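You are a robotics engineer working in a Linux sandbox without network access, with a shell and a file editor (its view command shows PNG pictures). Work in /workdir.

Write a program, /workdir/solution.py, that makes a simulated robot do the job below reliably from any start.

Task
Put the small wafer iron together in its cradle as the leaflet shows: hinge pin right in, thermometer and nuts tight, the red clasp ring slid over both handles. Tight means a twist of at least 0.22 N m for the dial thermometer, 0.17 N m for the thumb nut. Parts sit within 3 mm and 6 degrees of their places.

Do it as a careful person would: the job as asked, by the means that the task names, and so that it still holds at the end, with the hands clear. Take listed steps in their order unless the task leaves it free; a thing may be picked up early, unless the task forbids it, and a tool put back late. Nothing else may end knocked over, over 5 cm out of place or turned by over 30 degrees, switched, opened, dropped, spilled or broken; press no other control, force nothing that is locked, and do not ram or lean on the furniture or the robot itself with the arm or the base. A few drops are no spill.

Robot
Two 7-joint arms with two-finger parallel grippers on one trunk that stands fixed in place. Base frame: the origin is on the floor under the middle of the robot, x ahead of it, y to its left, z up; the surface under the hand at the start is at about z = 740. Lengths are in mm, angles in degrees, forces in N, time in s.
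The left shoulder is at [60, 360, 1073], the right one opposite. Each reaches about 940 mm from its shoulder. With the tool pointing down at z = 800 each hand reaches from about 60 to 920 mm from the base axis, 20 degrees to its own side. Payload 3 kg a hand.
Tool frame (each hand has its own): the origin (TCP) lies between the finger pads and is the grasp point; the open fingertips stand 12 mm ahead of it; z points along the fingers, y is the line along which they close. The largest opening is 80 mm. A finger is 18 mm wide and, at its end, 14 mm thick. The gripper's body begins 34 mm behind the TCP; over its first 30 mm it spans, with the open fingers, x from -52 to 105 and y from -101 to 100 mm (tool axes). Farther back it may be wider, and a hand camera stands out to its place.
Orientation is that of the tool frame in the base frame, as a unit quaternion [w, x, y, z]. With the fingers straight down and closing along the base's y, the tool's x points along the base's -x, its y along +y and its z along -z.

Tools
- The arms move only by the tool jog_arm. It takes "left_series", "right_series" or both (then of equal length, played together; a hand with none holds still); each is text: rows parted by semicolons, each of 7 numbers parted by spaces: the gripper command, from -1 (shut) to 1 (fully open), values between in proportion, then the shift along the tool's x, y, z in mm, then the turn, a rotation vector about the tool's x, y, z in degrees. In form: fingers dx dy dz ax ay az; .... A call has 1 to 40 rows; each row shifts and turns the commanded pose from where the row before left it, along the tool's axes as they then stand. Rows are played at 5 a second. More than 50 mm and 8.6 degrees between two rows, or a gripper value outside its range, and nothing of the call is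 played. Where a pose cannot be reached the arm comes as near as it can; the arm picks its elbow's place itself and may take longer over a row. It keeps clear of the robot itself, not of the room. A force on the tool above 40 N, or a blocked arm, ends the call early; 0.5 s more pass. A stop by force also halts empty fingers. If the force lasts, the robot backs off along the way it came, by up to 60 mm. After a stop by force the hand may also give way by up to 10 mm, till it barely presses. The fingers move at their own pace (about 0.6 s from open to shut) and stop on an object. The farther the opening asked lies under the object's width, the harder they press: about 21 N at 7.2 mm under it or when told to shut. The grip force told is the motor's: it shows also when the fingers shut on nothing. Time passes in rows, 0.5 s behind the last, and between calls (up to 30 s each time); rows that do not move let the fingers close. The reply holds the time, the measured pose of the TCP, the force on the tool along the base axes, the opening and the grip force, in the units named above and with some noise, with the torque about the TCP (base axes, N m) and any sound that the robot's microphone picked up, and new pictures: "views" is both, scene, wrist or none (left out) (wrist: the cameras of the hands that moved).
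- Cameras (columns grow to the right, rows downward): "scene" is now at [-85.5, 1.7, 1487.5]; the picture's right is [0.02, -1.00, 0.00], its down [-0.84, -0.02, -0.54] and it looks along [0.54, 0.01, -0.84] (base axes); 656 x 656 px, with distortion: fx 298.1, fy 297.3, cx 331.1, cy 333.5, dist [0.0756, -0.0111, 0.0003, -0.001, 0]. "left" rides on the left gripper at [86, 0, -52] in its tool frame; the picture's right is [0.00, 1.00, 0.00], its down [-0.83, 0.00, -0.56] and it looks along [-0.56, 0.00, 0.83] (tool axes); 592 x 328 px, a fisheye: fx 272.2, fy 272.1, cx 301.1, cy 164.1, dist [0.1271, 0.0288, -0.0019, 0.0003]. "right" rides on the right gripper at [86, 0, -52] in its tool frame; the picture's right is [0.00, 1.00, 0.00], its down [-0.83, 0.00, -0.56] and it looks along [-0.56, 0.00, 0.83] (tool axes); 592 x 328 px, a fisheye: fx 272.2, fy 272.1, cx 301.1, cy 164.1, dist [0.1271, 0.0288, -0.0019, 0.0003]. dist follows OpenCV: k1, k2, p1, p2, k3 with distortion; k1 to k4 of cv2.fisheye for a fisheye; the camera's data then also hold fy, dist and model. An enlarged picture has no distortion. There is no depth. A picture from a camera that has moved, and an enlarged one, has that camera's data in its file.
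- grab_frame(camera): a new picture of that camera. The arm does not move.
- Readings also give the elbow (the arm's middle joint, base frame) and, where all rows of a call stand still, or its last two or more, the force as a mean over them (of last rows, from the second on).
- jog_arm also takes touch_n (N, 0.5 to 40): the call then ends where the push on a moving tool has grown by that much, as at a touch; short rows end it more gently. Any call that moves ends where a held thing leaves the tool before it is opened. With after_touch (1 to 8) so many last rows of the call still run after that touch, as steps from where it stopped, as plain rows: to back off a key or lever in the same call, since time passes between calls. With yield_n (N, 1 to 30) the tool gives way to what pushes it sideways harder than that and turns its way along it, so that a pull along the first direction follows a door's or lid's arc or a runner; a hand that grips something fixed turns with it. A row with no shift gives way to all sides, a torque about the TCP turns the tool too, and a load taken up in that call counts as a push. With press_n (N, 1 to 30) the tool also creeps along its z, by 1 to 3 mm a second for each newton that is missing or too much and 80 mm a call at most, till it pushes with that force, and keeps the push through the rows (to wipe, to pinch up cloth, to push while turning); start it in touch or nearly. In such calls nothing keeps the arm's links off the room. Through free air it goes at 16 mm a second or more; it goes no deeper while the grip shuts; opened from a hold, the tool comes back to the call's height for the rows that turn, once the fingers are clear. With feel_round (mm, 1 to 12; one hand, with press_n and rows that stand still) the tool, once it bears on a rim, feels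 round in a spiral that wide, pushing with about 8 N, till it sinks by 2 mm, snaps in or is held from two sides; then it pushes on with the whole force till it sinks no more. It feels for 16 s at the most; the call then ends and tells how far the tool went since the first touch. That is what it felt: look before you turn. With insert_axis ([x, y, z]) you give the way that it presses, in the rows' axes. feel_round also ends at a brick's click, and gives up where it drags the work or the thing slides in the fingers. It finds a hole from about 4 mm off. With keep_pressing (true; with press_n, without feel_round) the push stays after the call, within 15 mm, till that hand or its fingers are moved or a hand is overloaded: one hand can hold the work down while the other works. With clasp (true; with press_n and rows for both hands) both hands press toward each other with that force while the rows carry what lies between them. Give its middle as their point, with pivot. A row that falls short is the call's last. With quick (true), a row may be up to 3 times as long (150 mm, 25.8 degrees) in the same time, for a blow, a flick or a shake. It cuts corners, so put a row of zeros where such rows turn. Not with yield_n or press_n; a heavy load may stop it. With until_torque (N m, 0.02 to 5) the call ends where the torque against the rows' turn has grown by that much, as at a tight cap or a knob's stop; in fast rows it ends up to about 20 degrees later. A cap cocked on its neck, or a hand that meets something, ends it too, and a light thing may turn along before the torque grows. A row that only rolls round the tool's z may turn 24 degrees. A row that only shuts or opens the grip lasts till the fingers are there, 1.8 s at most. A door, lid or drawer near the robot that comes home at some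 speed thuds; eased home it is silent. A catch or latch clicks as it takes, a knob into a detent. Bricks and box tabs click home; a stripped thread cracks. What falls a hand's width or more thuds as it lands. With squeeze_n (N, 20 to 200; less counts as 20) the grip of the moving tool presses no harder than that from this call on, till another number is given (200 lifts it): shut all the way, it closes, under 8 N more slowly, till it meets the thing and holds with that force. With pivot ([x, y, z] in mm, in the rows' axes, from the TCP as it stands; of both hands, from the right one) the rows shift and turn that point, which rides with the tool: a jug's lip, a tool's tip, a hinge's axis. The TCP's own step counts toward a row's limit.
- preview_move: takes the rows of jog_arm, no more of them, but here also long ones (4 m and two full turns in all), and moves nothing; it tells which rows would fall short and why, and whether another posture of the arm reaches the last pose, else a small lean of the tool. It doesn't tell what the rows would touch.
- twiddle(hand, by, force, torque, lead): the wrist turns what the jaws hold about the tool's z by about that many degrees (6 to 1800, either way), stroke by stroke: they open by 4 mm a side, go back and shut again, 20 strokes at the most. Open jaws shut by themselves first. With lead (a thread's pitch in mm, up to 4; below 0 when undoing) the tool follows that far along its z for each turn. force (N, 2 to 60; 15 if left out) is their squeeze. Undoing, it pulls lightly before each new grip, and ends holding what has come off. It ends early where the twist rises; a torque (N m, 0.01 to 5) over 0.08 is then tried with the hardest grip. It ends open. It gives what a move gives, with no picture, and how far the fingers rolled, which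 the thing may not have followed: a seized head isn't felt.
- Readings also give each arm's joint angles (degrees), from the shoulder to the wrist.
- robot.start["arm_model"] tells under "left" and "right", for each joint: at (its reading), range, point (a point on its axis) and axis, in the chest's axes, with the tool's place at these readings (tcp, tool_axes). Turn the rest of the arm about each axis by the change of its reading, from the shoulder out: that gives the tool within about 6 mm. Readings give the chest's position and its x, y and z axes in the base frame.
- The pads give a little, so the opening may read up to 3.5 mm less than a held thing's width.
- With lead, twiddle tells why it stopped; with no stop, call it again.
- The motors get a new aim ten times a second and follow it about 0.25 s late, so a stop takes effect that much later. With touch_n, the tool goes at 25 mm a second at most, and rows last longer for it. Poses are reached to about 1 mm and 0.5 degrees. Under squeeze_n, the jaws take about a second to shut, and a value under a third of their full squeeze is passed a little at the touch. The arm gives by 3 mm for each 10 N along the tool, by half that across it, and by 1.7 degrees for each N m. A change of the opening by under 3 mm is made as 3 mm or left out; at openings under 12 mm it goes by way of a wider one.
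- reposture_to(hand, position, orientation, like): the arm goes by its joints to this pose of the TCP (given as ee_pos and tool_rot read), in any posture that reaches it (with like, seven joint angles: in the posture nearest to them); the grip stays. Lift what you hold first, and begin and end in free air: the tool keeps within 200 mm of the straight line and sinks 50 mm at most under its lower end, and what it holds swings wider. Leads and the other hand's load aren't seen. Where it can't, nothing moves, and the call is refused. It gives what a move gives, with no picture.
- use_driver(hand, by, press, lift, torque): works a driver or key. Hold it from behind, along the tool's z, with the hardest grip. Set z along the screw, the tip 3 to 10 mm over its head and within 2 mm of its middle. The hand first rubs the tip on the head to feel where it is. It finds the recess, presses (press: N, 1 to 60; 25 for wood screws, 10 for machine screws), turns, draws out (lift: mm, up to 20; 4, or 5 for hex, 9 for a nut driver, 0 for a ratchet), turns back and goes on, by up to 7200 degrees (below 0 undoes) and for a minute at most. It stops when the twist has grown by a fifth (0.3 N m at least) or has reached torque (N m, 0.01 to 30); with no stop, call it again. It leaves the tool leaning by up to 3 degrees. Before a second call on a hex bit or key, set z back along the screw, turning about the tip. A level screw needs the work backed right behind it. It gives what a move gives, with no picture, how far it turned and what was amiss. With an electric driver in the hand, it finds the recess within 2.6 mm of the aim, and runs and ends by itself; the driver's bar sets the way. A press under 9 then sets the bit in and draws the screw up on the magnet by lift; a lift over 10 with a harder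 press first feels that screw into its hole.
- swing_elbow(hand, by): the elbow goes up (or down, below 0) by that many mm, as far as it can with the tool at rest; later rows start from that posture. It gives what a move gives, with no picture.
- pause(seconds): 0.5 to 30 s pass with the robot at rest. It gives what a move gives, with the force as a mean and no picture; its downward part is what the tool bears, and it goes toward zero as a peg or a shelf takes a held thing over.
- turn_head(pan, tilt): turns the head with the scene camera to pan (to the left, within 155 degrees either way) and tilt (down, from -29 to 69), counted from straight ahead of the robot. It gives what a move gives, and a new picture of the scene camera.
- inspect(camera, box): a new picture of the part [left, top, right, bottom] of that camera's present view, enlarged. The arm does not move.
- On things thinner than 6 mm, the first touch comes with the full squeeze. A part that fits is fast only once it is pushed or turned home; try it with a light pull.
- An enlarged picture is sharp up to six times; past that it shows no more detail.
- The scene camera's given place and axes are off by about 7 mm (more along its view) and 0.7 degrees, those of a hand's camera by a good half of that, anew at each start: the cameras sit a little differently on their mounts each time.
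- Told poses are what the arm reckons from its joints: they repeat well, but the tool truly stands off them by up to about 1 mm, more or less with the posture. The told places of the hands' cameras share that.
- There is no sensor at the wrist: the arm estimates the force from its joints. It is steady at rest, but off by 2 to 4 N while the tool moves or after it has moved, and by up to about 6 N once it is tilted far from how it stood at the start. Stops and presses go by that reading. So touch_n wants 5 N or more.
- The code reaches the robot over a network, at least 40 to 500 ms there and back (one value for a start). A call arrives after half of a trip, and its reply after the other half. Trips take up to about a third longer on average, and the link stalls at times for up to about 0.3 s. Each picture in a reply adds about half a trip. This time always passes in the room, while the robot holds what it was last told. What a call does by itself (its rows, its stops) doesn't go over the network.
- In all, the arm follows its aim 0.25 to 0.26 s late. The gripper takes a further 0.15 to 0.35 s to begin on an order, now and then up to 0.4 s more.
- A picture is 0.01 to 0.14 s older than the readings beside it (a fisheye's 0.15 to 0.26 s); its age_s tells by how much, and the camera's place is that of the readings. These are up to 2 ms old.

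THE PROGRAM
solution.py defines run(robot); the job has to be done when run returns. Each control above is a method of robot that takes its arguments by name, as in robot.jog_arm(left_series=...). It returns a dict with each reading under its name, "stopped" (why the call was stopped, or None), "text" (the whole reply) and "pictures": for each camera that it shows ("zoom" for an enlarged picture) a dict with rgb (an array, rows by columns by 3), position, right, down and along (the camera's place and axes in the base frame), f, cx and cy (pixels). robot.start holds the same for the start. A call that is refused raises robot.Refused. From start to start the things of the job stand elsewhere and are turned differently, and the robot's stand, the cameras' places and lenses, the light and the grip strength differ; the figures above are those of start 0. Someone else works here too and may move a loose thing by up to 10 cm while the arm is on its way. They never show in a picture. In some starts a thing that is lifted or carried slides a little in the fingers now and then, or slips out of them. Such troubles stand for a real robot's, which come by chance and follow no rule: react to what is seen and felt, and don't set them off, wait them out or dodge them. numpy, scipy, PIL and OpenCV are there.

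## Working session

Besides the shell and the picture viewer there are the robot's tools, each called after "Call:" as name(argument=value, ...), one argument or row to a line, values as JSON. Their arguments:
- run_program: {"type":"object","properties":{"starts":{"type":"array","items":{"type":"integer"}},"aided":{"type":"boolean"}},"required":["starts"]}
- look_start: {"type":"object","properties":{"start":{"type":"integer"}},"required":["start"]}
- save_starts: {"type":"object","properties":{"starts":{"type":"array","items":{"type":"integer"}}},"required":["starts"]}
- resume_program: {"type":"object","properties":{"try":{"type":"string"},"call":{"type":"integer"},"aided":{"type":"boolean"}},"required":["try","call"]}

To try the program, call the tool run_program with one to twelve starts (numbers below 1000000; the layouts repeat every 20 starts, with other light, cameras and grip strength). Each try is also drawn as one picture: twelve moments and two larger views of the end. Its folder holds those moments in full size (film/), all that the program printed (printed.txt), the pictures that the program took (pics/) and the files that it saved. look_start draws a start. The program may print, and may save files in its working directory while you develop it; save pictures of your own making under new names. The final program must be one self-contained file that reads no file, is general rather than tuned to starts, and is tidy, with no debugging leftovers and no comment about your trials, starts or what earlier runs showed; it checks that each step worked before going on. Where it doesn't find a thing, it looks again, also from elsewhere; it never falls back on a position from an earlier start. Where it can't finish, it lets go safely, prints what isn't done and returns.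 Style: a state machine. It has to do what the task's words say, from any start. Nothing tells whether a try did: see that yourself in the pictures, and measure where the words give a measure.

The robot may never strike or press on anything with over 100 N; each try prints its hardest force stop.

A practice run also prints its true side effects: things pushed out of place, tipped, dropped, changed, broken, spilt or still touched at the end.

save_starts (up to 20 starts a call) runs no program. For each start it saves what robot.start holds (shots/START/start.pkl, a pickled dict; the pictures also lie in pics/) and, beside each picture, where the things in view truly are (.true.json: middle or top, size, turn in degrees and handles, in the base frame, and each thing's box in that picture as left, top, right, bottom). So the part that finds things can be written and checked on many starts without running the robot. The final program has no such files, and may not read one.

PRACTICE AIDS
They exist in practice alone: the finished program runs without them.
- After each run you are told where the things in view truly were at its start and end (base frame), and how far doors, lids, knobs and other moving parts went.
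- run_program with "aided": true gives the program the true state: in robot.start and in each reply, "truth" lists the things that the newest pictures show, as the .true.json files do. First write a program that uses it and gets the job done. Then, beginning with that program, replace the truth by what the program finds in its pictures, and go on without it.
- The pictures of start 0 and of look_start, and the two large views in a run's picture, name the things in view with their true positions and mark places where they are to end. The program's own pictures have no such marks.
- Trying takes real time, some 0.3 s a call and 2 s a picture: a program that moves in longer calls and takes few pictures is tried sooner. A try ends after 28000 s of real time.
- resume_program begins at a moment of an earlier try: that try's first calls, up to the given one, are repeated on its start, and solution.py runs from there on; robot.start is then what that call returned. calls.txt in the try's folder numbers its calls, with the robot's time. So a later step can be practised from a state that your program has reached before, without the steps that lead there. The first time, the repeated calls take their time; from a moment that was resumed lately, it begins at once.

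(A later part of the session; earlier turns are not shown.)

```bash
cd /workdir; ls; wc -l src/*.py; ls runs | tail -30; cat dev/build.sh
```

```text
dev
pics
runs
shots
solution.py
src
start0
  100 src/10_geometry.py
  116 src/20_shapes.py
  150 src/30_models.py
  249 src/40_views.py
  171 src/50_arm.py
  153 src/60_plans.py
  108 src/70_bench.py
  539 src/80_job.py
 1586 total
008_start26
008_start28
008_start31
008_start34
008_start35
009_start20
009_start35
010_start20
010_start35
011_start20
012_start20
013_start20
014_start20
015_start20
016_start20
016_start27
017_start20
018_start20
019_start20
020_start20
021_start20
022_start20
023_start20
024_start20
024_start21
025_start21
026_start22
026_start23
026_start24
026_start25
#!/bin/bash
# usage: build.sh [extra files appended]
cd /workdir; cat src/*.py > solution.py; for f in "$@"; do echo >> solution.py; cat dev/$f >> solution.py; done
cat src/*.py > dev/sol.py
python3 -c "import ast;ast.parse(open('/workdir/solution.py').read())"
```

```bash
cd /workdir; cat src/80_job.py
```

```text
# ---------------------------------------------------------------- the state machine

PATIENCE = 9    # setbacks in one step before the job is given up


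def fingers(tool, width):
    """The two fingers as shapes."""
    return [box(-10, 10, y0, y1, -45, FINGERTIP + 0.5, 20).at(tool)
            for y0, y1 in ((width / 2 - 0.5, width / 2 + 22), (-width / 2 - 22, -width / 2 + 0.5))]


def block(part, T):
    """The box round a part."""
    return box(*np.column_stack([part.low, part.high]).ravel(), 50).at(T)


def steadied(part, T):
    """The same pose without the noise of a fit: a part that nearly rests flat does so exactly, and a
    round one has its x axis as high as it can be."""
    middle = part.middle(T)
    for rest in part.rests:
        down = min((twin[:3, :3] @ rest[2, :3] for twin in part.twins), key=lambda up: -up @ T[2, :3])
        if part is not PIN and angle_between(down, T[2, :3]) < 4:
            T = pose(turn=np.degrees(np.cross(T[:3, :3] @ down, UP))) @ T
    if part.round:
        T = frame(T[:3, 3], UP if abs(T[2, 2]) < 0.999 else (1, 0, 0), T[:3, 2])
    return shifted(T, middle - part.middle(T))


class Job:
    """Each state is a method that does its share and gives the next state; None ends the job.
    A state that fails raises Trouble, which leads to the state recover."""

    def __init__(self, robot):
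        self.robot = robot
        self.arms = [Arm(robot, 'left'), Arm(robot, 'right')]
        self.head = self.bench = None
        self.arm = None         # the arm that is out over the table
        self.step = None        # the step whose part is being handled
        self.thing = None       # that part as it lay
        self.spot = None        # where it is to be set down, if it cannot go straight to its seat
        self.plan = None
        self.held = None        # its pose in the tool's frame while it is in the hand
        self.failed = None      # the state that failed last
        self.setbacks = collections.Counter()

    # ------------------------------------------------------------ moving

    def boxes(self):
        """What the working hand fills, with its load."""
        boxes = hand_boxes(self.arm.width, max(self.arm.width, self.arm.opening))
        if self.held is None:
            return boxes
        load = apply(self.held, self.step.part.cloud)
        return np.concatenate([boxes, [(load.min(0), load.max(0))]])

    def travel(self, goal):
        pace = dict(step=25, turn=6) if self.held is not None else {}
        self.arm.move(*find_route(self.arm, goal, self.boxes(), self.bench.cloud()), **pace)

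    def use(self, arm):
        """Makes room for arm by sending the other one home."""
        if self.arm not in (arm, None):
            self.travel(self.arm.home)
        self.arm = arm

    def nearest_arm(self, point):
        return min(self.arms, key=lambda arm: norm(point - arm.shoulder))

    def short_of_seat(self, distance):
        """The tool pose with which the held part is that far from its seat."""
        return shifted(self.bench.seat(self.step) @ inv(self.held), -distance * self.bench.entry(self.step))

    def way_to_go(self, T):
        """How far the step's part at T is short of its seat, and how far off the line that leads there."""
        part, entry = self.step.part, self.bench.entry(self.step)
        miss = part.middle(self.bench.seat(self.step)) - part.middle(T)
        return miss @ entry, norm(np.cross(miss, entry))

    def is_entering(self, T):
        short, aside = self.way_to_go(T)
        return short < self.step.run_up - 8 and aside < 2

    def release(self):
        self.arm.set_opening(max(self.arm.width, self.plan.hold.width + 6))
        self.held = None
        self.arm.move(self.arm.aim @ APPROACH, step=10)

    # ------------------------------------------------------------ planning

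    def best_plan(self, start, goal, cloud, come_from=(0, 0, 0)):
        plans = [plan_move(arm, self.step.part, start, goal, cloud, come_from) for arm in self.arms]
        return min(filter(None, plans), key=lambda plan: plan.price + 2 * (plan.arm is not self.arm), default=None)

    def plan_to_seat(self, start):
        bench, step = self.bench, self.step
        return self.best_plan(start, bench.seat(step), bench.cloud(self.thing, before=step),
                              -step.run_up * bench.entry(step))

    def plan_to_table(self):
        """Finds a place and a way for the thing to lie from which it can go to its seat, and a plan to bring
        it there. A small part may be set down aslant, to drop flat."""
        part, cloud = self.step.part, self.bench.cloud(self.thing)
        places = self.bench.free_spots(self.thing)[:12:3] if can_take(self.arms, part, self.thing.pose, cloud) else ()
        for place, rest, yaw in itertools.product(places, part.rests, (0, 180, 90, -90)):
            turn = pose(turn=(0, 0, yaw))
            onward = self.plan_to_seat(part.lying(turn @ rest, place))
            for slant in (0, 25)[:1 + (part.radius < 20)] if onward and onward.price < 8 else ():
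                self.spot = part.lying(turn @ pose(turn=(0, slant, 0)) @ rest, place)
                plan = self.best_plan(self.thing.pose, self.spot, cloud)
                if plan:
                    return plan
        raise Trouble(f'no hand can take the {part.name}')

    # ------------------------------------------------------------ looking

    def hand(self, tool=None):
        """The working hand's fingers and load, which hide what lies behind them."""
        tool = self.arm.tcp if tool is None else tool
        load = [] if self.held is None else [block(self.step.part, tool @ self.held)]
        return sum(fingers(tool, self.arm.width) + load).unseen()

    def look_from(self, point, distance, turn, span, target=None, unlike=None):
        """A view of point from about that distance and that turn off the straight way, if there is room for
        one. It is to show the target points past the iron, and to differ from the view unlike."""
        arm, solids, options = self.arm, self.bench.solids(), []
        ahead = bearing(point - arm.shoulder) / 2
        postures = ((30, 0), (42, 0), (15, 0), (42, -15), (30, -15), (42, -30), (30, 20))
        for aside, farther, posture in itertools.product((0, -25, 25, -50, 50, -80, 80), (0, 50), postures):
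            tool = viewpoint(point, distance + farther, ahead + turn + aside, *posture)
            eye = apply(tool, MOUNT[:3, 3])
            if arm.reaches(tool) and (unlike is None or angle_between(eye - point, unlike.eye - point) > 24):
                hidden = 0 if target is None else solids.hides(target, eye).mean()
                options.append((abs(aside) / 200 + farther / 1000 + postures.index(posture) / 200 + hidden, tool))
        cloud = near(self.bench.cloud(), point, 450)
        for _, tool in sorted(options, key=lambda option: option[0]):
            if clearance(tool, hand_boxes(0, 80), cloud) > 20:
                self.travel(tool)
                return arm.look(point, span)
        return None

    def look_round(self, point, turn=0, target=None):
        """Takes stock of what lies round point."""
        view = self.look_from(point, 260, turn, 400, target)
        if view:
            self.bench.take_stock(view, [finger.points for finger in fingers(view.tool, self.arm.width)])

    def sight(self, base, view, point, screens):
        """Finds just where a half of the iron is near point: both have play. Tells whether it was found."""
        bench = self.bench
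        group, screens = bench.group(base), screens + bench.solids(but=base)
        T, match = track(Part(base.name, [(group, 'black')]), view, bench.bases[base], screens)
        if match > 0.4:
            mark = Part(base.name, [(group.around(apply(inv(T), point), self.step.part.radius + 32), 'black')])
            fine, fit = refine(mark, [view], T, [0.7, 0.7, 0.1, 0, 0, 0], 1.2, screens)
            bench.bases[base] = frame((fine if fit > 0.4 else T)[:3, 3], T[:3, 0], UP)
        return match > 0.4

    def gauge(self):
        """Finds how the part sits in the fingers now."""
        arm, part, held = self.arm, self.step.part, self.held
        view = arm.look(part.middle(arm.tcp @ held), min(400, 40 + 2.4 * part.radius))
        twist, match = adjust(part, [view], lambda x, _: inv(arm.mount) @ nudged(held, x), [0.7, 0.3, 1.5, 0.5, 4, 1],
                              4, sum(fingers(inv(held), arm.width)).unseen())
        if match < 0.35 or arm.width < self.plan.hold.width - 5:
            raise Trouble(f'the {part.name} has slipped in the fingers')
        self.held = nudged(held, twist)

    def lookout(self):
        """A pose before the seat from which the camera sees the most of it past the held part."""
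        bench, step = self.bench, self.step
        hover, base = self.short_of_seat(step.run_up), bench.bases[step.base]
        mark = bench.group(step.base).at(base).around(step.part.middle(bench.seat(step)), step.part.radius + 20)
        past = apply(self.held, step.part.cloud)[:, 0].max()
        cloud, solids, options = bench.cloud(), bench.solids(but=step.base), [(0, hover)]
        for rise, back in itertools.product((0, 12, 35), (0, 0.5 * past, past, past + 20)):
            tool = raised(hover, rise) @ pose((-back, 0, 0))
            if self.arm.reaches(tool) and clearance(tool, self.boxes(), cloud) > 5:
                shown = (mark + solids + self.hand(tool)).visible(apply(tool, MOUNT[:3, 3]))
                options.append((len(shown) * (1 - (rise + back) / 400), tool))
        return max(options, key=lambda option: option[0])[1]

    def locate(self, view):
        """The step's part on its way into the seat, and how well that fits the view."""
        bench, step = self.bench, self.step
        part, seat, entry = step.part, bench.seat(step), bench.entry(step)
        self.sight(step.base, view, part.middle(seat), self.hand() + part.solid.at(seat))
        screens = self.hand() + bench.solids(but=part)
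        spread = [2, 2, 1.5, 1, 1, 1.5] if part is PLATE else np.r_[0.7 + 1.3 * abs(entry), 1.5, 1.5, 1.5]
        fits = [refine(part, [view], shifted(seat, -short * entry), spread, reach, screens)
                for short in np.arange(0, min(step.run_up - 8, 25), 3) for reach in (1.9, 3)]
        return max(fits, key=lambda fit: fit[1] - 0.005 * self.way_to_go(fit[0])[0])

    # ------------------------------------------------------------ states: getting to know the table

    def find_iron(self):
        self.arm = None
        for arm in self.arms:
            arm.opening = 80.0
            arm.move(arm.home)
        self.head = Head(self.robot)
        for aside in (0, 300, -300):
            view = self.head.look((620, aside, 780), 1300)
            nothing = view.covered([], 0)
            for score, guess in spot(LOWER, view, nothing, lambda _: TABLE + CRADLE_HEIGHT)[:2]:
                guess = placed(guess, (*guess[:2, 3], TABLE + CRADLE_HEIGHT))
                closer = self.head.look(LOWER.middle(guess), 560)
                iron, match = refine(LOWER, [closer], guess, [20, 20, 0, 0, 0, 10], 25)
                if score > 0.5 and match > 0.5:
                    behind = [pose((iron[0, 3] + 150, iron[1, 3] - 60, TABLE), (0, 0, a)) for a in range(-24, 25, 4)]
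                    guess = likeness(LEAFLET, view, nothing, behind)[1]
                    self.bench = Bench(iron, refine(LEAFLET, [view], guess, [30, 30, 0, 0, 0, 6], 25)[0])
                    return self.calibrate
        raise Trouble('the iron is not in sight')

    def calibrate(self):
        """Each hand views the lower half from several sides to learn how its camera sits; then the head does."""
        bench = self.bench
        seen = iron = bench.bases[LOWER]
        for arm in self.arms:
            self.use(arm)
            end = -75 if arm.sign * seen[1, 0] < 0 else 235
            sights = [(70, 300, 0, 460), (0, 220, 65, 260), (0, 220, -65, 260), (end, 160, 40, 130),
                      (end, 160, -40, 130)]
            views = [self.look_from(apply(iron, (x, 0, 10)), *how) for x, *how in sights]
            arm.mount, arm.focus, iron, match = fit_camera([view for view in views if view], iron)
            if match < 0.55:
                raise Trouble(f'the {arm.side} camera does not agree with the iron')
        self.use(None)
        self.head.align(seen, iron)
        self.bench = Bench(frame(iron[:3, 3], iron[:3, 0], UP), shifted(bench.leaflet, (iron - seen)[:3, 3]))
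        return self.survey

    def survey(self):
        """Finds the loose things anew: with the head, and with the hands where the head misses some."""
        bench = self.bench
        self.use(None)
        bench.things = []
        centre = bench.bases[LOWER][:3, 3]
        for aside in (-90, -420, 240):
            bench.take_stock(self.head.look(centre + (-70, aside, -20), 620))
        turn = (0, 60, -60)[self.setbacks[self.step] % 3]
        for ahead, aside in [(70, -170), (70, 130), *itertools.product((-200, 0, 130), (-420, -200, 0, 220))]:
            if not bench.missing():
                break
            point = centre + (ahead, aside, -20)
            self.use(self.nearest_arm(point))
            self.look_round(point, turn, point[None])
        return self.choose

    # ------------------------------------------------------------ states: one part

    def choose(self):
        """Picks what to do next."""
        bench = self.bench
        self.step = bench.next_step()
        if self.step is None:
            return self.finish
        if self.step.shaken:
            return self.review
        if self.step.part is RING and not bench.square:
            return self.line_up
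        if not bench.loose(self.step.part):
            raise Trouble(f'the {self.step.part.name} is not in sight')
        self.thing = max(bench.loose(self.step.part), key=lambda thing: thing.trust)
        self.step, self.thing = next((errand for errand in bench.hemmed_in(self.arms) if self.setbacks[errand[0]] < 3),
                                     (self.step, self.thing))
        plan = self.plan_to_seat(self.thing.pose)
        self.use(plan.arm if plan else self.nearest_arm(self.thing.pose[:3, 3]))
        return self.measure

    def measure(self):
        """Finds the part among its neighbours, and then from two sides just how it lies."""
        part, bench = self.step.part, self.bench
        was = part.middle(self.thing.pose)
        self.look_round(was, 0, apply(self.thing.pose, part.cloud[::12]))
        self.thing = max(bench.loose(part), key=lambda thing: thing.trust - norm(part.middle(thing.pose) - was) / 400)
        point, target = part.middle(self.thing.pose), apply(self.thing.pose, part.cloud[::12])
        distance, span = 150 + part.radius, 50 + 2.4 * part.radius
        first = self.look_from(point, distance, -35, span, target)
        views = [view for view in (first, self.look_from(point, distance, 35, span, target, first)) if view]
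        spread = [8, 8, 5, 12, 12, 12] if part.radius < 40 else [8, 8, 2, 2, 2, 8]
        T, match = refine(part, views, self.thing.pose, spread, 8, bench.solids())
        for way in ways_to_lie(part)[::2] if part.radius < 20 else ():
            guess = shifted(way, part.middle(T) - part.middle(way))
            T, match = max((T, match), refine(part, views, guess, spread, 4, bench.solids()), key=lambda fit: fit[1])
        bench.forget(self.thing)
        if match < 0.45:
            raise Trouble(f'the {part.name} is not where it was')
        T = steadied(part, T)
        level = min((TABLE, TABLE + BOARD_HEIGHT), key=lambda level: abs(level - part.foot(T)))
        self.thing = Thing(part, raised(T, max(0, level - part.foot(T))), 1.0)
        bench.note(self.thing)
        self.spot = None
        self.plan = (self.step is bench.next_step() and self.plan_to_seat(self.thing.pose)) or self.plan_to_table()
        if self.plan.arm is self.arm:
            return self.grasp
        self.use(self.plan.arm)
        return self.measure

    def grasp(self):
        """Takes a last look from close by, takes the part and lifts it clear."""
        arm, part, plan, bench, T = self.arm, self.step.part, self.plan, self.bench, self.thing.pose
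        arm.opening = plan.opening
        self.travel(plan.take @ APPROACH)
        view, screens = arm.look(part.middle(T), 40 + 2.4 * part.radius), self.hand() + bench.solids()
        if len((screens + part.edges.at(T)).visible(view.eye)) > 0.3 * len(part.edges.at(T).visible(view.eye)):
            T, match = refine(part, [view], T, [2, 2, 0.2, 0, 0, 0 if part.round else 1], 4, screens)
            if match < 0.4:
                raise Trouble(f'the {part.name} has been moved')
        take = T @ inv(self.thing.pose) @ plan.take
        arm.move(take @ APPROACH, take @ pose((0, 0, -32)))
        if arm.feel(take, 8, 2.5) > 2:
            raise Trouble(f'something is in the way of the {part.name}')
        arm.set_opening(0)
        if abs(arm.width - plan.hold.width + 0.5) > 3:
            raise Trouble(f'the fingers missed the {part.name}')
        bench.forget(self.thing)
        goal = bench.seat(self.step) if self.spot is None else self.spot
        self.held = min((inv(arm.tcp) @ T @ twin for twin in part.twins),
                        key=lambda held: norm(rotation_of(inv(goal) @ plan.put @ held)))
        if self.is_entering(T):
            return self.push
        shift = way_out(apply(T, part.cloud), bench.cloud())
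        self.plan = plan._replace(take=shifted(take, shift))
        arm.move(raised(take, 2), raised(self.plan.take, 2), raised(self.plan.take, 25), step=6)
        return self.carry if self.spot is None else self.set_down

    def set_down(self):
        """Lays the part on the table: at the spot chosen for it, or back where it came from."""
        arm, part = self.arm, self.step.part
        tool = self.plan.take if self.spot is None else self.spot @ inv(self.held)
        self.travel(raised(tool, 25))
        arm.feel(raised(tool, -3), 6)
        self.bench.note(Thing(part, arm.tcp @ self.held, 1.0))
        self.release()
        self.setbacks[self.step] += 1
        return self.choose if self.setbacks[self.step] < PATIENCE else self.finish

    def carry(self):
        """Brings the part before its seat and looks just where both are."""
        arm, step, bench = self.arm, self.step, self.bench
        self.travel(self.lookout())
        self.gauge()
        point = step.part.middle(bench.seat(step))
        if not self.sight(step.base, arm.look(point, min(300, 90 + 2 * step.part.radius)), point, self.hand()):
            raise Trouble(f'the seat of the {step.part.name} is not in sight')
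        hover = self.short_of_seat(step.run_up)
        arm.move(placed(hover, (*hover[:2, 3], max(hover[2, 3], arm.aim[2, 3]))), hover,
                 self.short_of_seat(step.run_up - 3), step=12)
        arm.settle(self.short_of_seat(step.run_up - 3), bench.entry(step))
        return self.push

    def push(self):
        """Feels the part home, or down to its thread. Where it bears on a rim, it feels round for the way in."""
        arm, step = self.arm, self.step
        beyond = 10 + step.thread
        short = arm.feel(self.short_of_seat(-10), step.push) - beyond
        if short > 3.5:
            along = self.bench.entry(step) @ arm.aim[:3, :3]
            arm.play([arm.aim] * 5, press_n=8, feel_round=4, insert_axis=along.tolist())
            short = arm.feel(shifted(arm.aim, (short + 10) * self.bench.entry(step)), step.push) - 10
        if short > 3.5:
            raise Trouble(f'the {step.part.name} stuck {short:.0f} mm short')
        if step.torque or step.slides:
            for other in self.bench.steps:
                other.shaken = other.done and other.slides
        if step.torque:
            return self.tighten
        self.release()
        return self.check

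    def tighten(self):
        """Screws the part down with the hand on its axis, until the wrist feels more than the twist asked for.
        Where the fingers slip before that, it is tried with less to spare."""
        arm, step = self.arm, self.step
        T = arm.tcp @ self.held
        turns = max(0, self.way_to_go(T)[0]) + 1.5
        hold = min(HOLDS[step.part], key=lambda hold: hold.price)
        centred = hand_pose(step.part.middle(T) + (hold.tool[2, 3] - step.part.centre[2]) * UP, yaw_and_swing(arm.aim)[0])
        self.held, self.bench.square = None, False
        if norm((centred - arm.tcp)[:3, 3]) > 1.2 or angle_between(arm.tcp[:3, 2], -UP) > 1.5:
            arm.set_opening(hold.width + 8)
            arm.move(centred, step=4, turn=3)
        for spare in (1.3, 1.15, 1.03):
            stopped = None
            while turns > 0.1 and not stopped:
                rolled, stopped = arm.screw(turns, spare * step.torque)
                turns -= max(rolled, 0.2)
            if stopped:
                step.tight = 'twist' in stopped
                break
            turns = 0.2
        self.release()
        return self.check

    def review(self):
        """Goes to look at a part that may have slid out of its seat."""
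        self.use(self.nearest_arm(self.bench.seat(self.step)[:3, 3]))
        self.step.done = False
        return self.check

    def check(self):
        """Looks whether the part sits right. One that is on its way in, but not home, is taken again."""
        step, part, bench = self.step, self.step.part, self.bench
        seat = bench.seat(step)
        point, span, match = part.middle(seat), min(400, 60 + 2.4 * part.radius), 0
        view = self.arm.look(point, span) if norm(self.arm.tcp[:3, 3] - point) < 130 else None
        for turn in (-60, 60, 0):
            if view:
                T, match = self.locate(view)
            if match > 0.5:
                break
            view = self.look_from(point, 150 + part.radius, turn, span, apply(seat, part.cloud[::12]))
        else:
            raise Trouble(f'the {part.name} is not in its place')
        short, aside = self.way_to_go(T)
        turned = norm(rotation_of(inv(bench.seat(step)) @ T))
        allowed, step.shaken = 1.2 if step.shaken else 2.0, False
        if step.tight and abs(short) < allowed and aside < 2.5 and turned < 5:
            step.done = True
            if part is PLATE:
                bench.bases[PLATE] = frame((*T[:2, 3], seat[2, 3]), T[:3, 0], UP)
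            return self.choose
        self.setbacks[step] += 0.5
        self.thing, self.spot, step.tight = Thing(part, steadied(part, T), 1.0), None, not step.torque
        plan = self.plan_to_seat(self.thing.pose)
        if plan is None or self.setbacks[step] > PATIENCE:
            raise Trouble(f'the {part.name} does not go home')
        self.use(plan.arm)
        self.plan = plan._replace(put=plan.take)
        return self.grasp

    def line_up(self):
        """Pinches the ends of the handles, so that one lies over the other and the ring can pass."""
        bench = self.bench
        cloud = bench.cloud()
        cloud = cloud[norm(cloud - apply(bench.bases[LOWER], (256, 0, 12)), axis=1) > 26]
        options = [(stance(arm, LOWER, bench.bases[LOWER], hold, 46, cloud), arm, hold)
                   for arm in self.arms for hold in HOLDS[LOWER]]
        options = [(found[0] + hold.price, arm, hold) for found, arm, hold in options if found]
        if not options:
            raise Trouble('no hand can reach the ends of the handles')
        price, arm, hold = min(options, key=lambda option: option[0])
        self.use(arm)
        self.plan, arm.opening = Plan(price, arm, hold, None, 46, None), 46
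        self.travel(bench.bases[LOWER] @ hold.tool @ APPROACH)
        tips = self.sight_tips()
        pinch = bench.bases[LOWER] @ hold.tool
        arm.move(pinch @ APPROACH)
        if arm.feel(pinch, 8, 2.5) > 2:
            raise Trouble('something is in the way at the ends of the handles')
        arm.set_opening(0)
        lined_up = abs(arm.width - hold.width) < 2.5
        self.release()
        if not lined_up or self.sight_tips() > max(2.5, tips / 2):
            raise Trouble('the handles do not line up')
        bench.square = True
        return self.choose

    def sight_tips(self):
        """How far the end of one handle is off to the side of the other."""
        bases = self.bench.bases
        point = apply(bases[LOWER], (245, 0, 12))
        view = self.arm.look(point, 120)
        for base in (PLATE, LOWER):
            self.sight(base, view, point, self.hand())
        return abs(apply(inv(bases[LOWER]) @ bases[PLATE], (250, 0, 0))[1])

    # ------------------------------------------------------------ states: setbacks and the end

    def after(self, state, trouble):
        """The state that follows one that failed."""
        print(f'{state.__name__}: {trouble}')
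        self.failed = state
        self.setbacks[self.step] += 1
        if state == self.finish:
            return None
        return self.recover if self.setbacks[self.step] < PATIENCE else self.finish

    def recover(self):
        """Gets the hand clear. With the part still in it, it tries again; else it looks where the part is."""
        arm, step = self.arm, self.step
        for each in self.arms:
            each.rest()
        if self.failed in (self.find_iron, self.calibrate):
            self.use(None)
            return self.find_iron
        if self.held is not None and arm.width > self.plan.hold.width - 5:
            short, aside = self.way_to_go(arm.tcp @ self.held)
            if short < step.run_up and aside < 12:
                arm.move(shifted(arm.aim, (short - step.run_up) * self.bench.entry(step)), step=4)
            return self.carry if self.spot is None and self.setbacks[step] % 3 < 2 else self.set_down
        if self.failed in (self.choose, self.survey, self.search) or arm is None:
            return self.survey
        if self.failed == self.line_up:
            self.release()
            return self.choose
        at_seat = self.failed in (self.push, self.tighten)
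        if self.held is not None:
            self.thing = Thing(step.part, arm.tcp @ self.held, 0)
        if self.failed not in (self.measure, self.check):
            self.release()
        return self.check if at_seat else self.search

    def search(self):
        """Looks for the part round the place where it was last."""
        bench, part = self.bench, self.step.part
        last = bench.seat(self.step) if self.failed == self.check else self.thing.pose
        point = np.r_[part.middle(last)[:2], TABLE]
        for turn in (0, 70, -70):
            self.look_round(point, turn)
            if part not in bench.missing():
                return self.choose
        raise Trouble(f'the {part.name} is lost')

    def finish(self):
        """Lays down what is still in the hand, takes the hands clear and tells what is not done."""
        if self.held is not None:
            with contextlib.suppress(Trouble, self.robot.Refused):
                self.spot = None
                self.set_down()
        steps = self.bench.steps if self.bench else leaflet_steps()
        undone = [step.part.name for step in steps if not step.done]
        print('Not done: ' + ', '.join(undone) if undone else 'The wafer iron is put together.')
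        self.use(None)
        return None


def run(robot):
    job = Job(robot)
    state = job.find_iron
    while state:
        try:
            state = state()
        except (Trouble, robot.Refused) as trouble:
            state = job.after(state, trouble)
```

```bash
cd /workdir; cat src/10_geometry.py src/20_shapes.py src/30_models.py
```

```text
"""Puts the small wafer iron together in its cradle, in the order of its leaflet.

Every part has a model of its edges and colours. The head camera finds the parts roughly and the hand cameras
measure them, on the table, in the fingers and on the iron. A state machine (class Job) fetches one part after
the other, feels it home, screws it tight where the leaflet asks for that, and looks whether it sits right.
Lengths are in mm and angles in degrees; poses are 4 x 4 matrices, in the base frame unless said otherwise.
"""
import collections
import contextlib
import itertools

import cv2
import numpy as np
from scipy.spatial import KDTree
from scipy.spatial.transform import Rotation

TABLE = 740.0
UP = np.array([0.0, 0.0, 1.0])
inv = np.linalg.inv
norm = np.linalg.norm


# ---------------------------------------------------------------- geometry

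def unit(v):
    v = np.asarray(v, float)
    return v / np.maximum(norm(v, axis=-1, keepdims=True), 1e-12)


def pose(shift=(0, 0, 0), turn=(0, 0, 0)):
    """A 4 x 4 pose from a shift and a rotation vector in degrees."""
    T = np.eye(4)
    T[:3, :3] = Rotation.from_rotvec(np.radians(turn)).as_matrix()
    T[:3, 3] = shift
    return T


def frame(origin, x, z):
    """The pose at origin whose z axis is z and whose x axis lies nearest to x."""
    T = pose(origin)
    z = unit(z)
    y = unit(np.cross(z, x))
    T[:3, :3] = np.column_stack([np.cross(y, z), y, z])
    return T


def apply(T, points):
    return np.asarray(points, float) @ T[:3, :3].T + T[:3, 3]


def placed(T, origin):
    """T's orientation at another origin."""
    T = T.copy()
    T[:3, 3] = origin
    return T


def shifted(T, shift):
    return placed(T, T[:3, 3] + shift)


def raised(T, by):
    return shifted(T, by * UP)


def nudged(T, twist):
    """T shifted and turned about its own origin, both along the parent's axes."""
    return placed(pose(turn=twist[3:]) @ T, T[:3, 3] + twist[:3])


def rotation_of(T):
    return np.degrees(Rotation.from_matrix(T[:3, :3]).as_rotvec())


def angle_between(a, b):
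    return np.degrees(np.arccos(np.clip(unit(a) @ unit(b), -1, 1)))


def bearing(v):
    return np.degrees(np.arctan2(v[1], v[0]))


def heading(degrees):
    return np.array([np.cos(np.radians(degrees)), np.sin(np.radians(degrees)), 0.0])


def wrap(degrees):
    return (degrees + 180) % 360 - 180


def hand_pose(origin, yaw=0.0, lean=0.0):
    """Fingers down. At yaw 0 the camera is on the robot's side; a positive lean lifts it."""
    return pose(origin, (0, 0, yaw)) @ pose(turn=(0, 180 + lean, 0))


def yaw_and_swing(T):
    """Splits a tool's orientation into a yaw and the tilt that follows it."""
    x, y, z, w = Rotation.from_matrix(T[:3, :3] @ np.diag([-1, 1, -1])).as_quat()
    yaw = 2 * np.degrees(np.arctan2(z, w))
    return wrap(yaw), rotation_of(inv(hand_pose((0, 0, 0), yaw)) @ T)


# ---------------------------------------------------------------- shapes

class Shape:
    """Points along a thing's edges, each with its tangent and the normals of the two faces that
    meet there, and the convex solids (as half spaces) that the thing is made of."""

    def __init__(self, points, tangents, faces, creases, solids=()):
        self.points, self.tangents, self.faces, self.creases = points, tangents, faces, creases
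        self.solids = list(solids)

    def __add__(self, other):
        return Shape(np.concatenate([self.points, other.points]),
                     np.concatenate([self.tangents, other.tangents]),
                     np.concatenate([self.faces, other.faces]),
                     np.concatenate([self.creases, other.creases]), self.solids + other.solids)

    def at(self, T):
        R, shift = T[:3, :3], T[:3, 3]
        return Shape(apply(T, self.points), self.tangents @ R.T, self.faces @ R.T, self.creases,
                     [(n @ R.T, d + n @ R.T @ shift) for n, d in self.solids])

    def __radd__(self, zero):
        return self

    def around(self, point, distance):
        """The same solids with only those edges that lie within distance of point."""
        kept = norm(self.points - point, axis=1) < distance
        return Shape(self.points[kept], self.tangents[kept], self.faces[kept], self.creases[kept], self.solids)

    def unseen(self):
        """The same solids, which hide what is behind them, with no edges of their own."""
        return self.around(0, 0)

    def bare(self):
        """The same edges with no solids, so that those inside holes show."""
        return Shape(self.points, self.tangents, self.faces, self.creases)

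    def hides(self, points, eye):
        hidden = np.zeros(len(points), bool)
        for normals, offsets in self.solids:
            outside = points @ normals.T - offsets + 0.15
            rate = (eye - points) @ normals.T
            crossing = -outside / np.where(abs(rate) < 1e-9, 1e-9, rate)
            hidden |= (np.where(rate <= -1e-9, crossing, 0).max(1, initial=0)
                       < np.where(rate > -1e-9, crossing, 1).min(1, initial=1))
        return hidden

    def visible(self, eye, creases=True):
        """Indices of the edge points that show from eye as an outline or, if asked for, a crease."""
        facing = np.einsum('nkj,nj->nk', self.faces, eye - self.points) > 0
        index = np.flatnonzero((facing[:, 0] != facing[:, 1]) | (facing.all(1) & self.creases & creases))
        return index[~self.hides(self.points[index], eye)]


def loft(rings, pitch, creases=()):
    """A convex solid through level rings of corners, sampled about every pitch mm."""
    V = np.array(rings, float)
    W = np.roll(V, -1, 1)
    side = unit(np.cross(W[:-1] - V[:-1] + W[1:] - V[1:], V[1:] - V[:-1]))
    cap = np.broadcast_to(UP, V[:1].shape)
    layers = np.concatenate([-cap, side, cap])
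    edges = []
    for k, i in np.ndindex(V.shape[:2]):
        edges.append((V[k, i], W[k, i], layers[k, i], layers[k + 1, i], k in creases))
        if k + 1 < len(V):
            edges.append((V[k, i], V[k + 1, i], side[k, i - 1], side[k, i], False))
    samples = []
    for a, b, first, second, crease in edges:
        count = max(1, round(norm(b - a) / pitch))
        samples += [(a + (b - a) * (j + 0.5) / count, unit(b - a), (first, second), crease)
                    for j in range(count)]
    normals = np.concatenate([side.reshape(-1, 3), [-UP, UP]])
    offsets = np.r_[(side * V[:-1]).sum(2).ravel(), -V[0, 0, 2], V[-1, 0, 2]]
    return Shape(*map(np.array, zip(*samples)), [(normals, offsets)])


def circle(radius, z, count):
    a = np.arange(count) * 2 * np.pi / count
    return np.column_stack([radius * np.cos(a), radius * np.sin(a), np.full(count, z)])


def lathe(profile, pitch, creases=()):
    """A turned solid from (radius, z) pairs."""
    count = int(np.clip(2 * np.pi * max(r for r, _ in profile) / pitch, 16, 96))
    swell = 1 / np.cos(np.pi / count)
    return loft([circle(r * swell, z, count) for r, z in profile], pitch, creases)


def prism(outline, z0, z1, pitch, creases=()):
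    return loft([[(x, y, z) for x, y in outline] for z in (z0, z1)], pitch, creases)


def box(x0, x1, y0, y1, z0, z1, pitch=3.0, creases=()):
    return prism([(x0, y0), (x1, y0), (x1, y1), (x0, y1)], z0, z1, pitch, creases)


def rounded(x0, x1, half, r):
    corners = [(x1 - r, r - half), (x1 - r, half - r), (x0 + r, half - r), (x0 + r, r - half)]
    return [corner + r * heading(90 * (k - 1) + a)[:2]
            for k, corner in enumerate(corners) for a in (0, 30, 60, 90)]


def marks(corners, pitch, facing=1):
    """A closed line that shows on a level face, such as the mouth of a hole."""
    corners = np.array(corners, float)
    samples = [(a + (b - a) * (j + 0.5) / count, unit(b - a))
               for a, b in zip(corners, np.roll(corners, -1, 0))
               for count in [round(norm(b - a) / pitch)] for j in range(count)]
    return Shape(*map(np.array, zip(*samples)), np.tile(facing * UP, (len(samples), 2, 1)),
                 np.ones(len(samples), bool))


def rim(radius, z, facing=1, count=24):
    return marks(circle(radius / np.cos(np.pi / count), z, count), 2 * np.pi * radius / count, facing)


# ---------------------------------------------------------------- the things of the job

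def spins(step):
    return [pose(turn=(0, 0, a)) for a in range(0, 360, step)]


def either_way_up(twins, height):
    return twins + [pose((0, 0, height), (180, 0, 0)) @ twin for twin in twins]


class Part:
    """A kind of thing: its convex pieces with their colours, the edges that show on it, the turns
    with which it can rest on a level top, and its twins, the poses that map it onto itself."""

    def __init__(self, name, pieces, edges=None, hull=(), rests=((0, 0, 0),), twins=(np.eye(4),)):
        self.name, self.pieces, self.twins = name, pieces, twins
        self.round = len(twins) > 4
        self.rests = [pose(turn=turn) for turn in rests]
        self.painted = sum(shape for shape, _ in pieces)
        self.edges = edges or self.painted
        self.solid = (self.painted + edges if edges else self.painted).unseen()
        self.colours = ' '.join(sorted({colour for _, colour in pieces}))
        self.cloud = np.concatenate([self.edges.points, *hull])
        self.low, self.high = self.cloud.min(0), self.cloud.max(0)
        self.centre = (self.low + self.high) / 2
        self.radius = norm(self.cloud - self.centre, axis=1).max()

    def middle(self, T):
        return apply(T, self.centre)

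    def foot(self, T):
        return apply(T, self.cloud)[:, 2].min()

    def lying(self, orientation, spot):
        """The pose with that orientation in which the part lies on spot."""
        T = shifted(orientation, spot - self.middle(orientation))
        return raised(T, spot[2] - self.foot(T))

    def hulls(self, T):
        return [apply(T, shape.points) for shape, _ in self.pieces]


# The iron's frame has its origin under the middle of the lower half, x along the handles, z up.
# The plate's frame lies the same way under the plate. All other parts have z along their hole or shaft.
CRADLE_HEIGHT = 24.7
BOARD_HEIGHT = 8.0
HINGE = np.array([-94.0, 0.0, 19.9])
STUDS = (145.0, 205.0)


def tongue(half, z0, z1):
    return prism([(234, -half), (259, -half), (265.6, -5.2), (265.6, 5.2), (259, half), (234, half)], z0, z1, 2.5)


def cradle():
    shape = box(-82, 80, -82, 82, -CRADLE_HEIGHT, 0) + box(80, 203, -29, 29, -CRADLE_HEIGHT, 0)
    for a in (45, 135, 225, 315):
        shape += box(72, 83, -15, 15, 0, 9).at(pose(turn=(0, 0, a)))
    return shape + box(163, 193, 14.5, 26, 0, 8) + box(163, 193, -26, -14.5, 0, 8)


def lower_half():
    lug = lathe([(7.9, 14), (8.9, 15), (8.9, 21.1), (7.9, 22.1)], 2)
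    sleeve = loft([[(x, y, z) for x, y in rounded(119.5 + i, 234.5 - i, 14 - i, 3.2 - i)]
                   for i, z in [(2.5, 0), (0.7, 0.7), (0, 2.5), (0, 10.2), (0.7, 12), (2.5, 12.7)]], 4)
    black = [lathe([(71.6, 2.5), (71.6, 12.6)], 4.5, creases=[1]), box(-104.3, -66, -22, 22, 0, 7, 2.5),
             lug.at(pose(HINGE, (90, 0, 0))), lug.at(pose(HINGE, (-90, 0, 0))), tongue(7.4, 3.1, 11.2), sleeve]
    bar = box(66, 120, -11, 11, 6, 9.5)
    return Part('lower half', [(bar, 'pale')] + [(shape, 'black') for shape in black],
                sum(black) + bar + rim(66.8, 12.6, count=48) + cradle().unseen(), hull=[cradle().points])


def upper_plate():
    knuckle = lathe([(7, -13), (8, -12), (8, 12), (7, 13)], 2).at(pose((-94, 0, 8.5), (90, 0, 0)))
    black = [lathe([(71.2, 1), (71.2, 11), (69.7, 12.5)], 4.5), box(-87, -66, -12.2, 12.2, 5.5, 12.4, 2.5), knuckle]
    stud = lathe([(2.9, 12.3), (2.9, 49.5), (1.8, 51)], 2)
    pale = [box(70, 234.4, -11, 11, 11.8, 12.3), tongue(7.9, 11.8, 12.3),
            lathe([(11.1, 12.5), (11.1, 31.6), (9.1, 33.7)], 2, creases=[0, 1]),
            lathe([(2.9, 33.7), (2.9, 44), (1.8, 45.5)], 2)] + [stud.at(pose((x, 0, 0))) for x in STUDS]
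    return Part('upper plate', [(shape, 'black') for shape in black] + [(shape, 'pale') for shape in pale],
                hull=[circle(66, 0, 48)])


def hinge_pin():
    return Part('hinge pin', [(lathe([(2.45, 17.9), (2.45, 65.8), (1, 69.9)], 1.5), 'pale'),
                              (lathe([(6.9, 0), (7.85, 1), (7.85, 16.9), (6.9, 17.9)], 2), 'brass')],
                rests=[(0, 90, 0), (0, 96, 0)], twins=spins(15))


def heat_cover():
    sheet, hub = lathe([(67.8, 2.5), (67.8, 4)], 5), lathe([(16.1, 8.4), (16.1, 20.8)], 2.5)
    mouth = lathe([(16.1, 8.4), (16.1, 22.4)], 2.5, creases=[1]).bare() + rim(11.3, 22.4, count=32)
    return Part('heat cover', [(sheet, 'pale'), (hub, 'pale')], sheet + hub.unseen() + mouth,
                hull=[circle(16, 0, 24)], twins=spins(15))


def thermometer():
    face = lathe([(21, 21.3), (20.3, 24)], 2.5, creases=[1])
    return Part('thermometer', [(face, 'pale')], face + rim(18.35, 24, count=40),
                hull=[circle(15, 0, 32), circle(21.5, 11, 48)], twins=spins(15))


def spacer():
    body = lathe([(7.8, 0), (8.4, 0.6), (8.4, 9.4), (7.8, 10)], 1.5, creases=[0, 3])
    return Part('spacer', [(body, 'pale')], body.bare() + rim(3.55, 9) + rim(3.55, 1, -1),
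                rests=[(0, 0, 0), (0, 90, 0)], twins=either_way_up(spins(15), 10))


def handle_grip():
    outline = rounded(-53.5, 53.5, 14.8, 8.2)
    holes = sum(rim(3.6, 12.5).at(pose((x, 0, 0))) for x in (-30, 30))
    edges = prism(outline, 0.6, 13.4, 3, creases=[1]).bare() + holes + prism(outline, 0.6, 9, 50).unseen()
    return Part('handle grip', [(prism(outline, 9, 13.4, 3), 'black')], edges, hull=[circle(14, 0, 8)],
                twins=spins(180))


def thumb_nut():
    body = lathe([(10.4, 0), (11.3, 1.4), (11.3, 10.6), (10.4, 12)], 1.8, creases=[0, 3])
    return Part('thumb nut', [(body, 'brass')], body + rim(3.2, 12) + rim(3.2, 0, -1),
                rests=[(0, 0, 0), (0, 90, 0)], twins=either_way_up(spins(15), 12))


def clasp_ring():
    walls = [box(-13.3, 13.3, -11.7, -8.9, -6.65, 6.65), box(-13.3, -10.85, -8.9, 8.9, -6.65, 6.65)]
    mouth = marks([(x, y, 6.65) for x, y in rounded(-10.85, 10.85, 8.9, 0.1)], 1.5)
    outside = box(-13.3, 13.3, -11.7, 11.7, -6.65, 6.65, 1.5, creases=[0, 1]).bare()
    return Part('clasp ring', [(wall.at(T), 'red') for wall in walls for T in spins(180)],
                outside + mouth + mouth.at(pose(turn=(180, 0, 0))),
                rests=[(0, 0, 0), (0, 90, 0), (90, 0, 0)], twins=either_way_up(spins(180), 0))


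def parts_board():
    top = [(x, y, BOARD_HEIGHT) for x in range(-102, 105, 6) for y in range(-72, 75, 6)]
    return Part('parts board', [(box(-105, 105, -75, 75, 0, BOARD_HEIGHT, 4), 'brown')], hull=[top],
                twins=spins(180))


def leaflet():
    """Its frame lies under the middle of the lower edge, with x to the back."""
    slope = pose(turn=(0, 27, 0))
    face = apply(slope, [(0, y, z) for y in range(-210, 211, 12) for z in range(0, 297, 12)])
    stand = [(x, y, z) for x in range(0, 200, 12) for y in (-210, 210) for z in range(0, min(2 * x, 265) + 1, 12)]
    return Part('leaflet', [(box(0, 2, -210, 210, 0, 297, 8).at(slope), 'pale')], hull=[face, stand])


LOWER, PLATE, PIN, COVER, DIAL = lower_half(), upper_plate(), hinge_pin(), heat_cover(), thermometer()
SPACER, GRIP, NUT, RING = spacer(), handle_grip(), thumb_nut(), clasp_ring()
BOARD, LEAFLET = parts_board(), leaflet()
```

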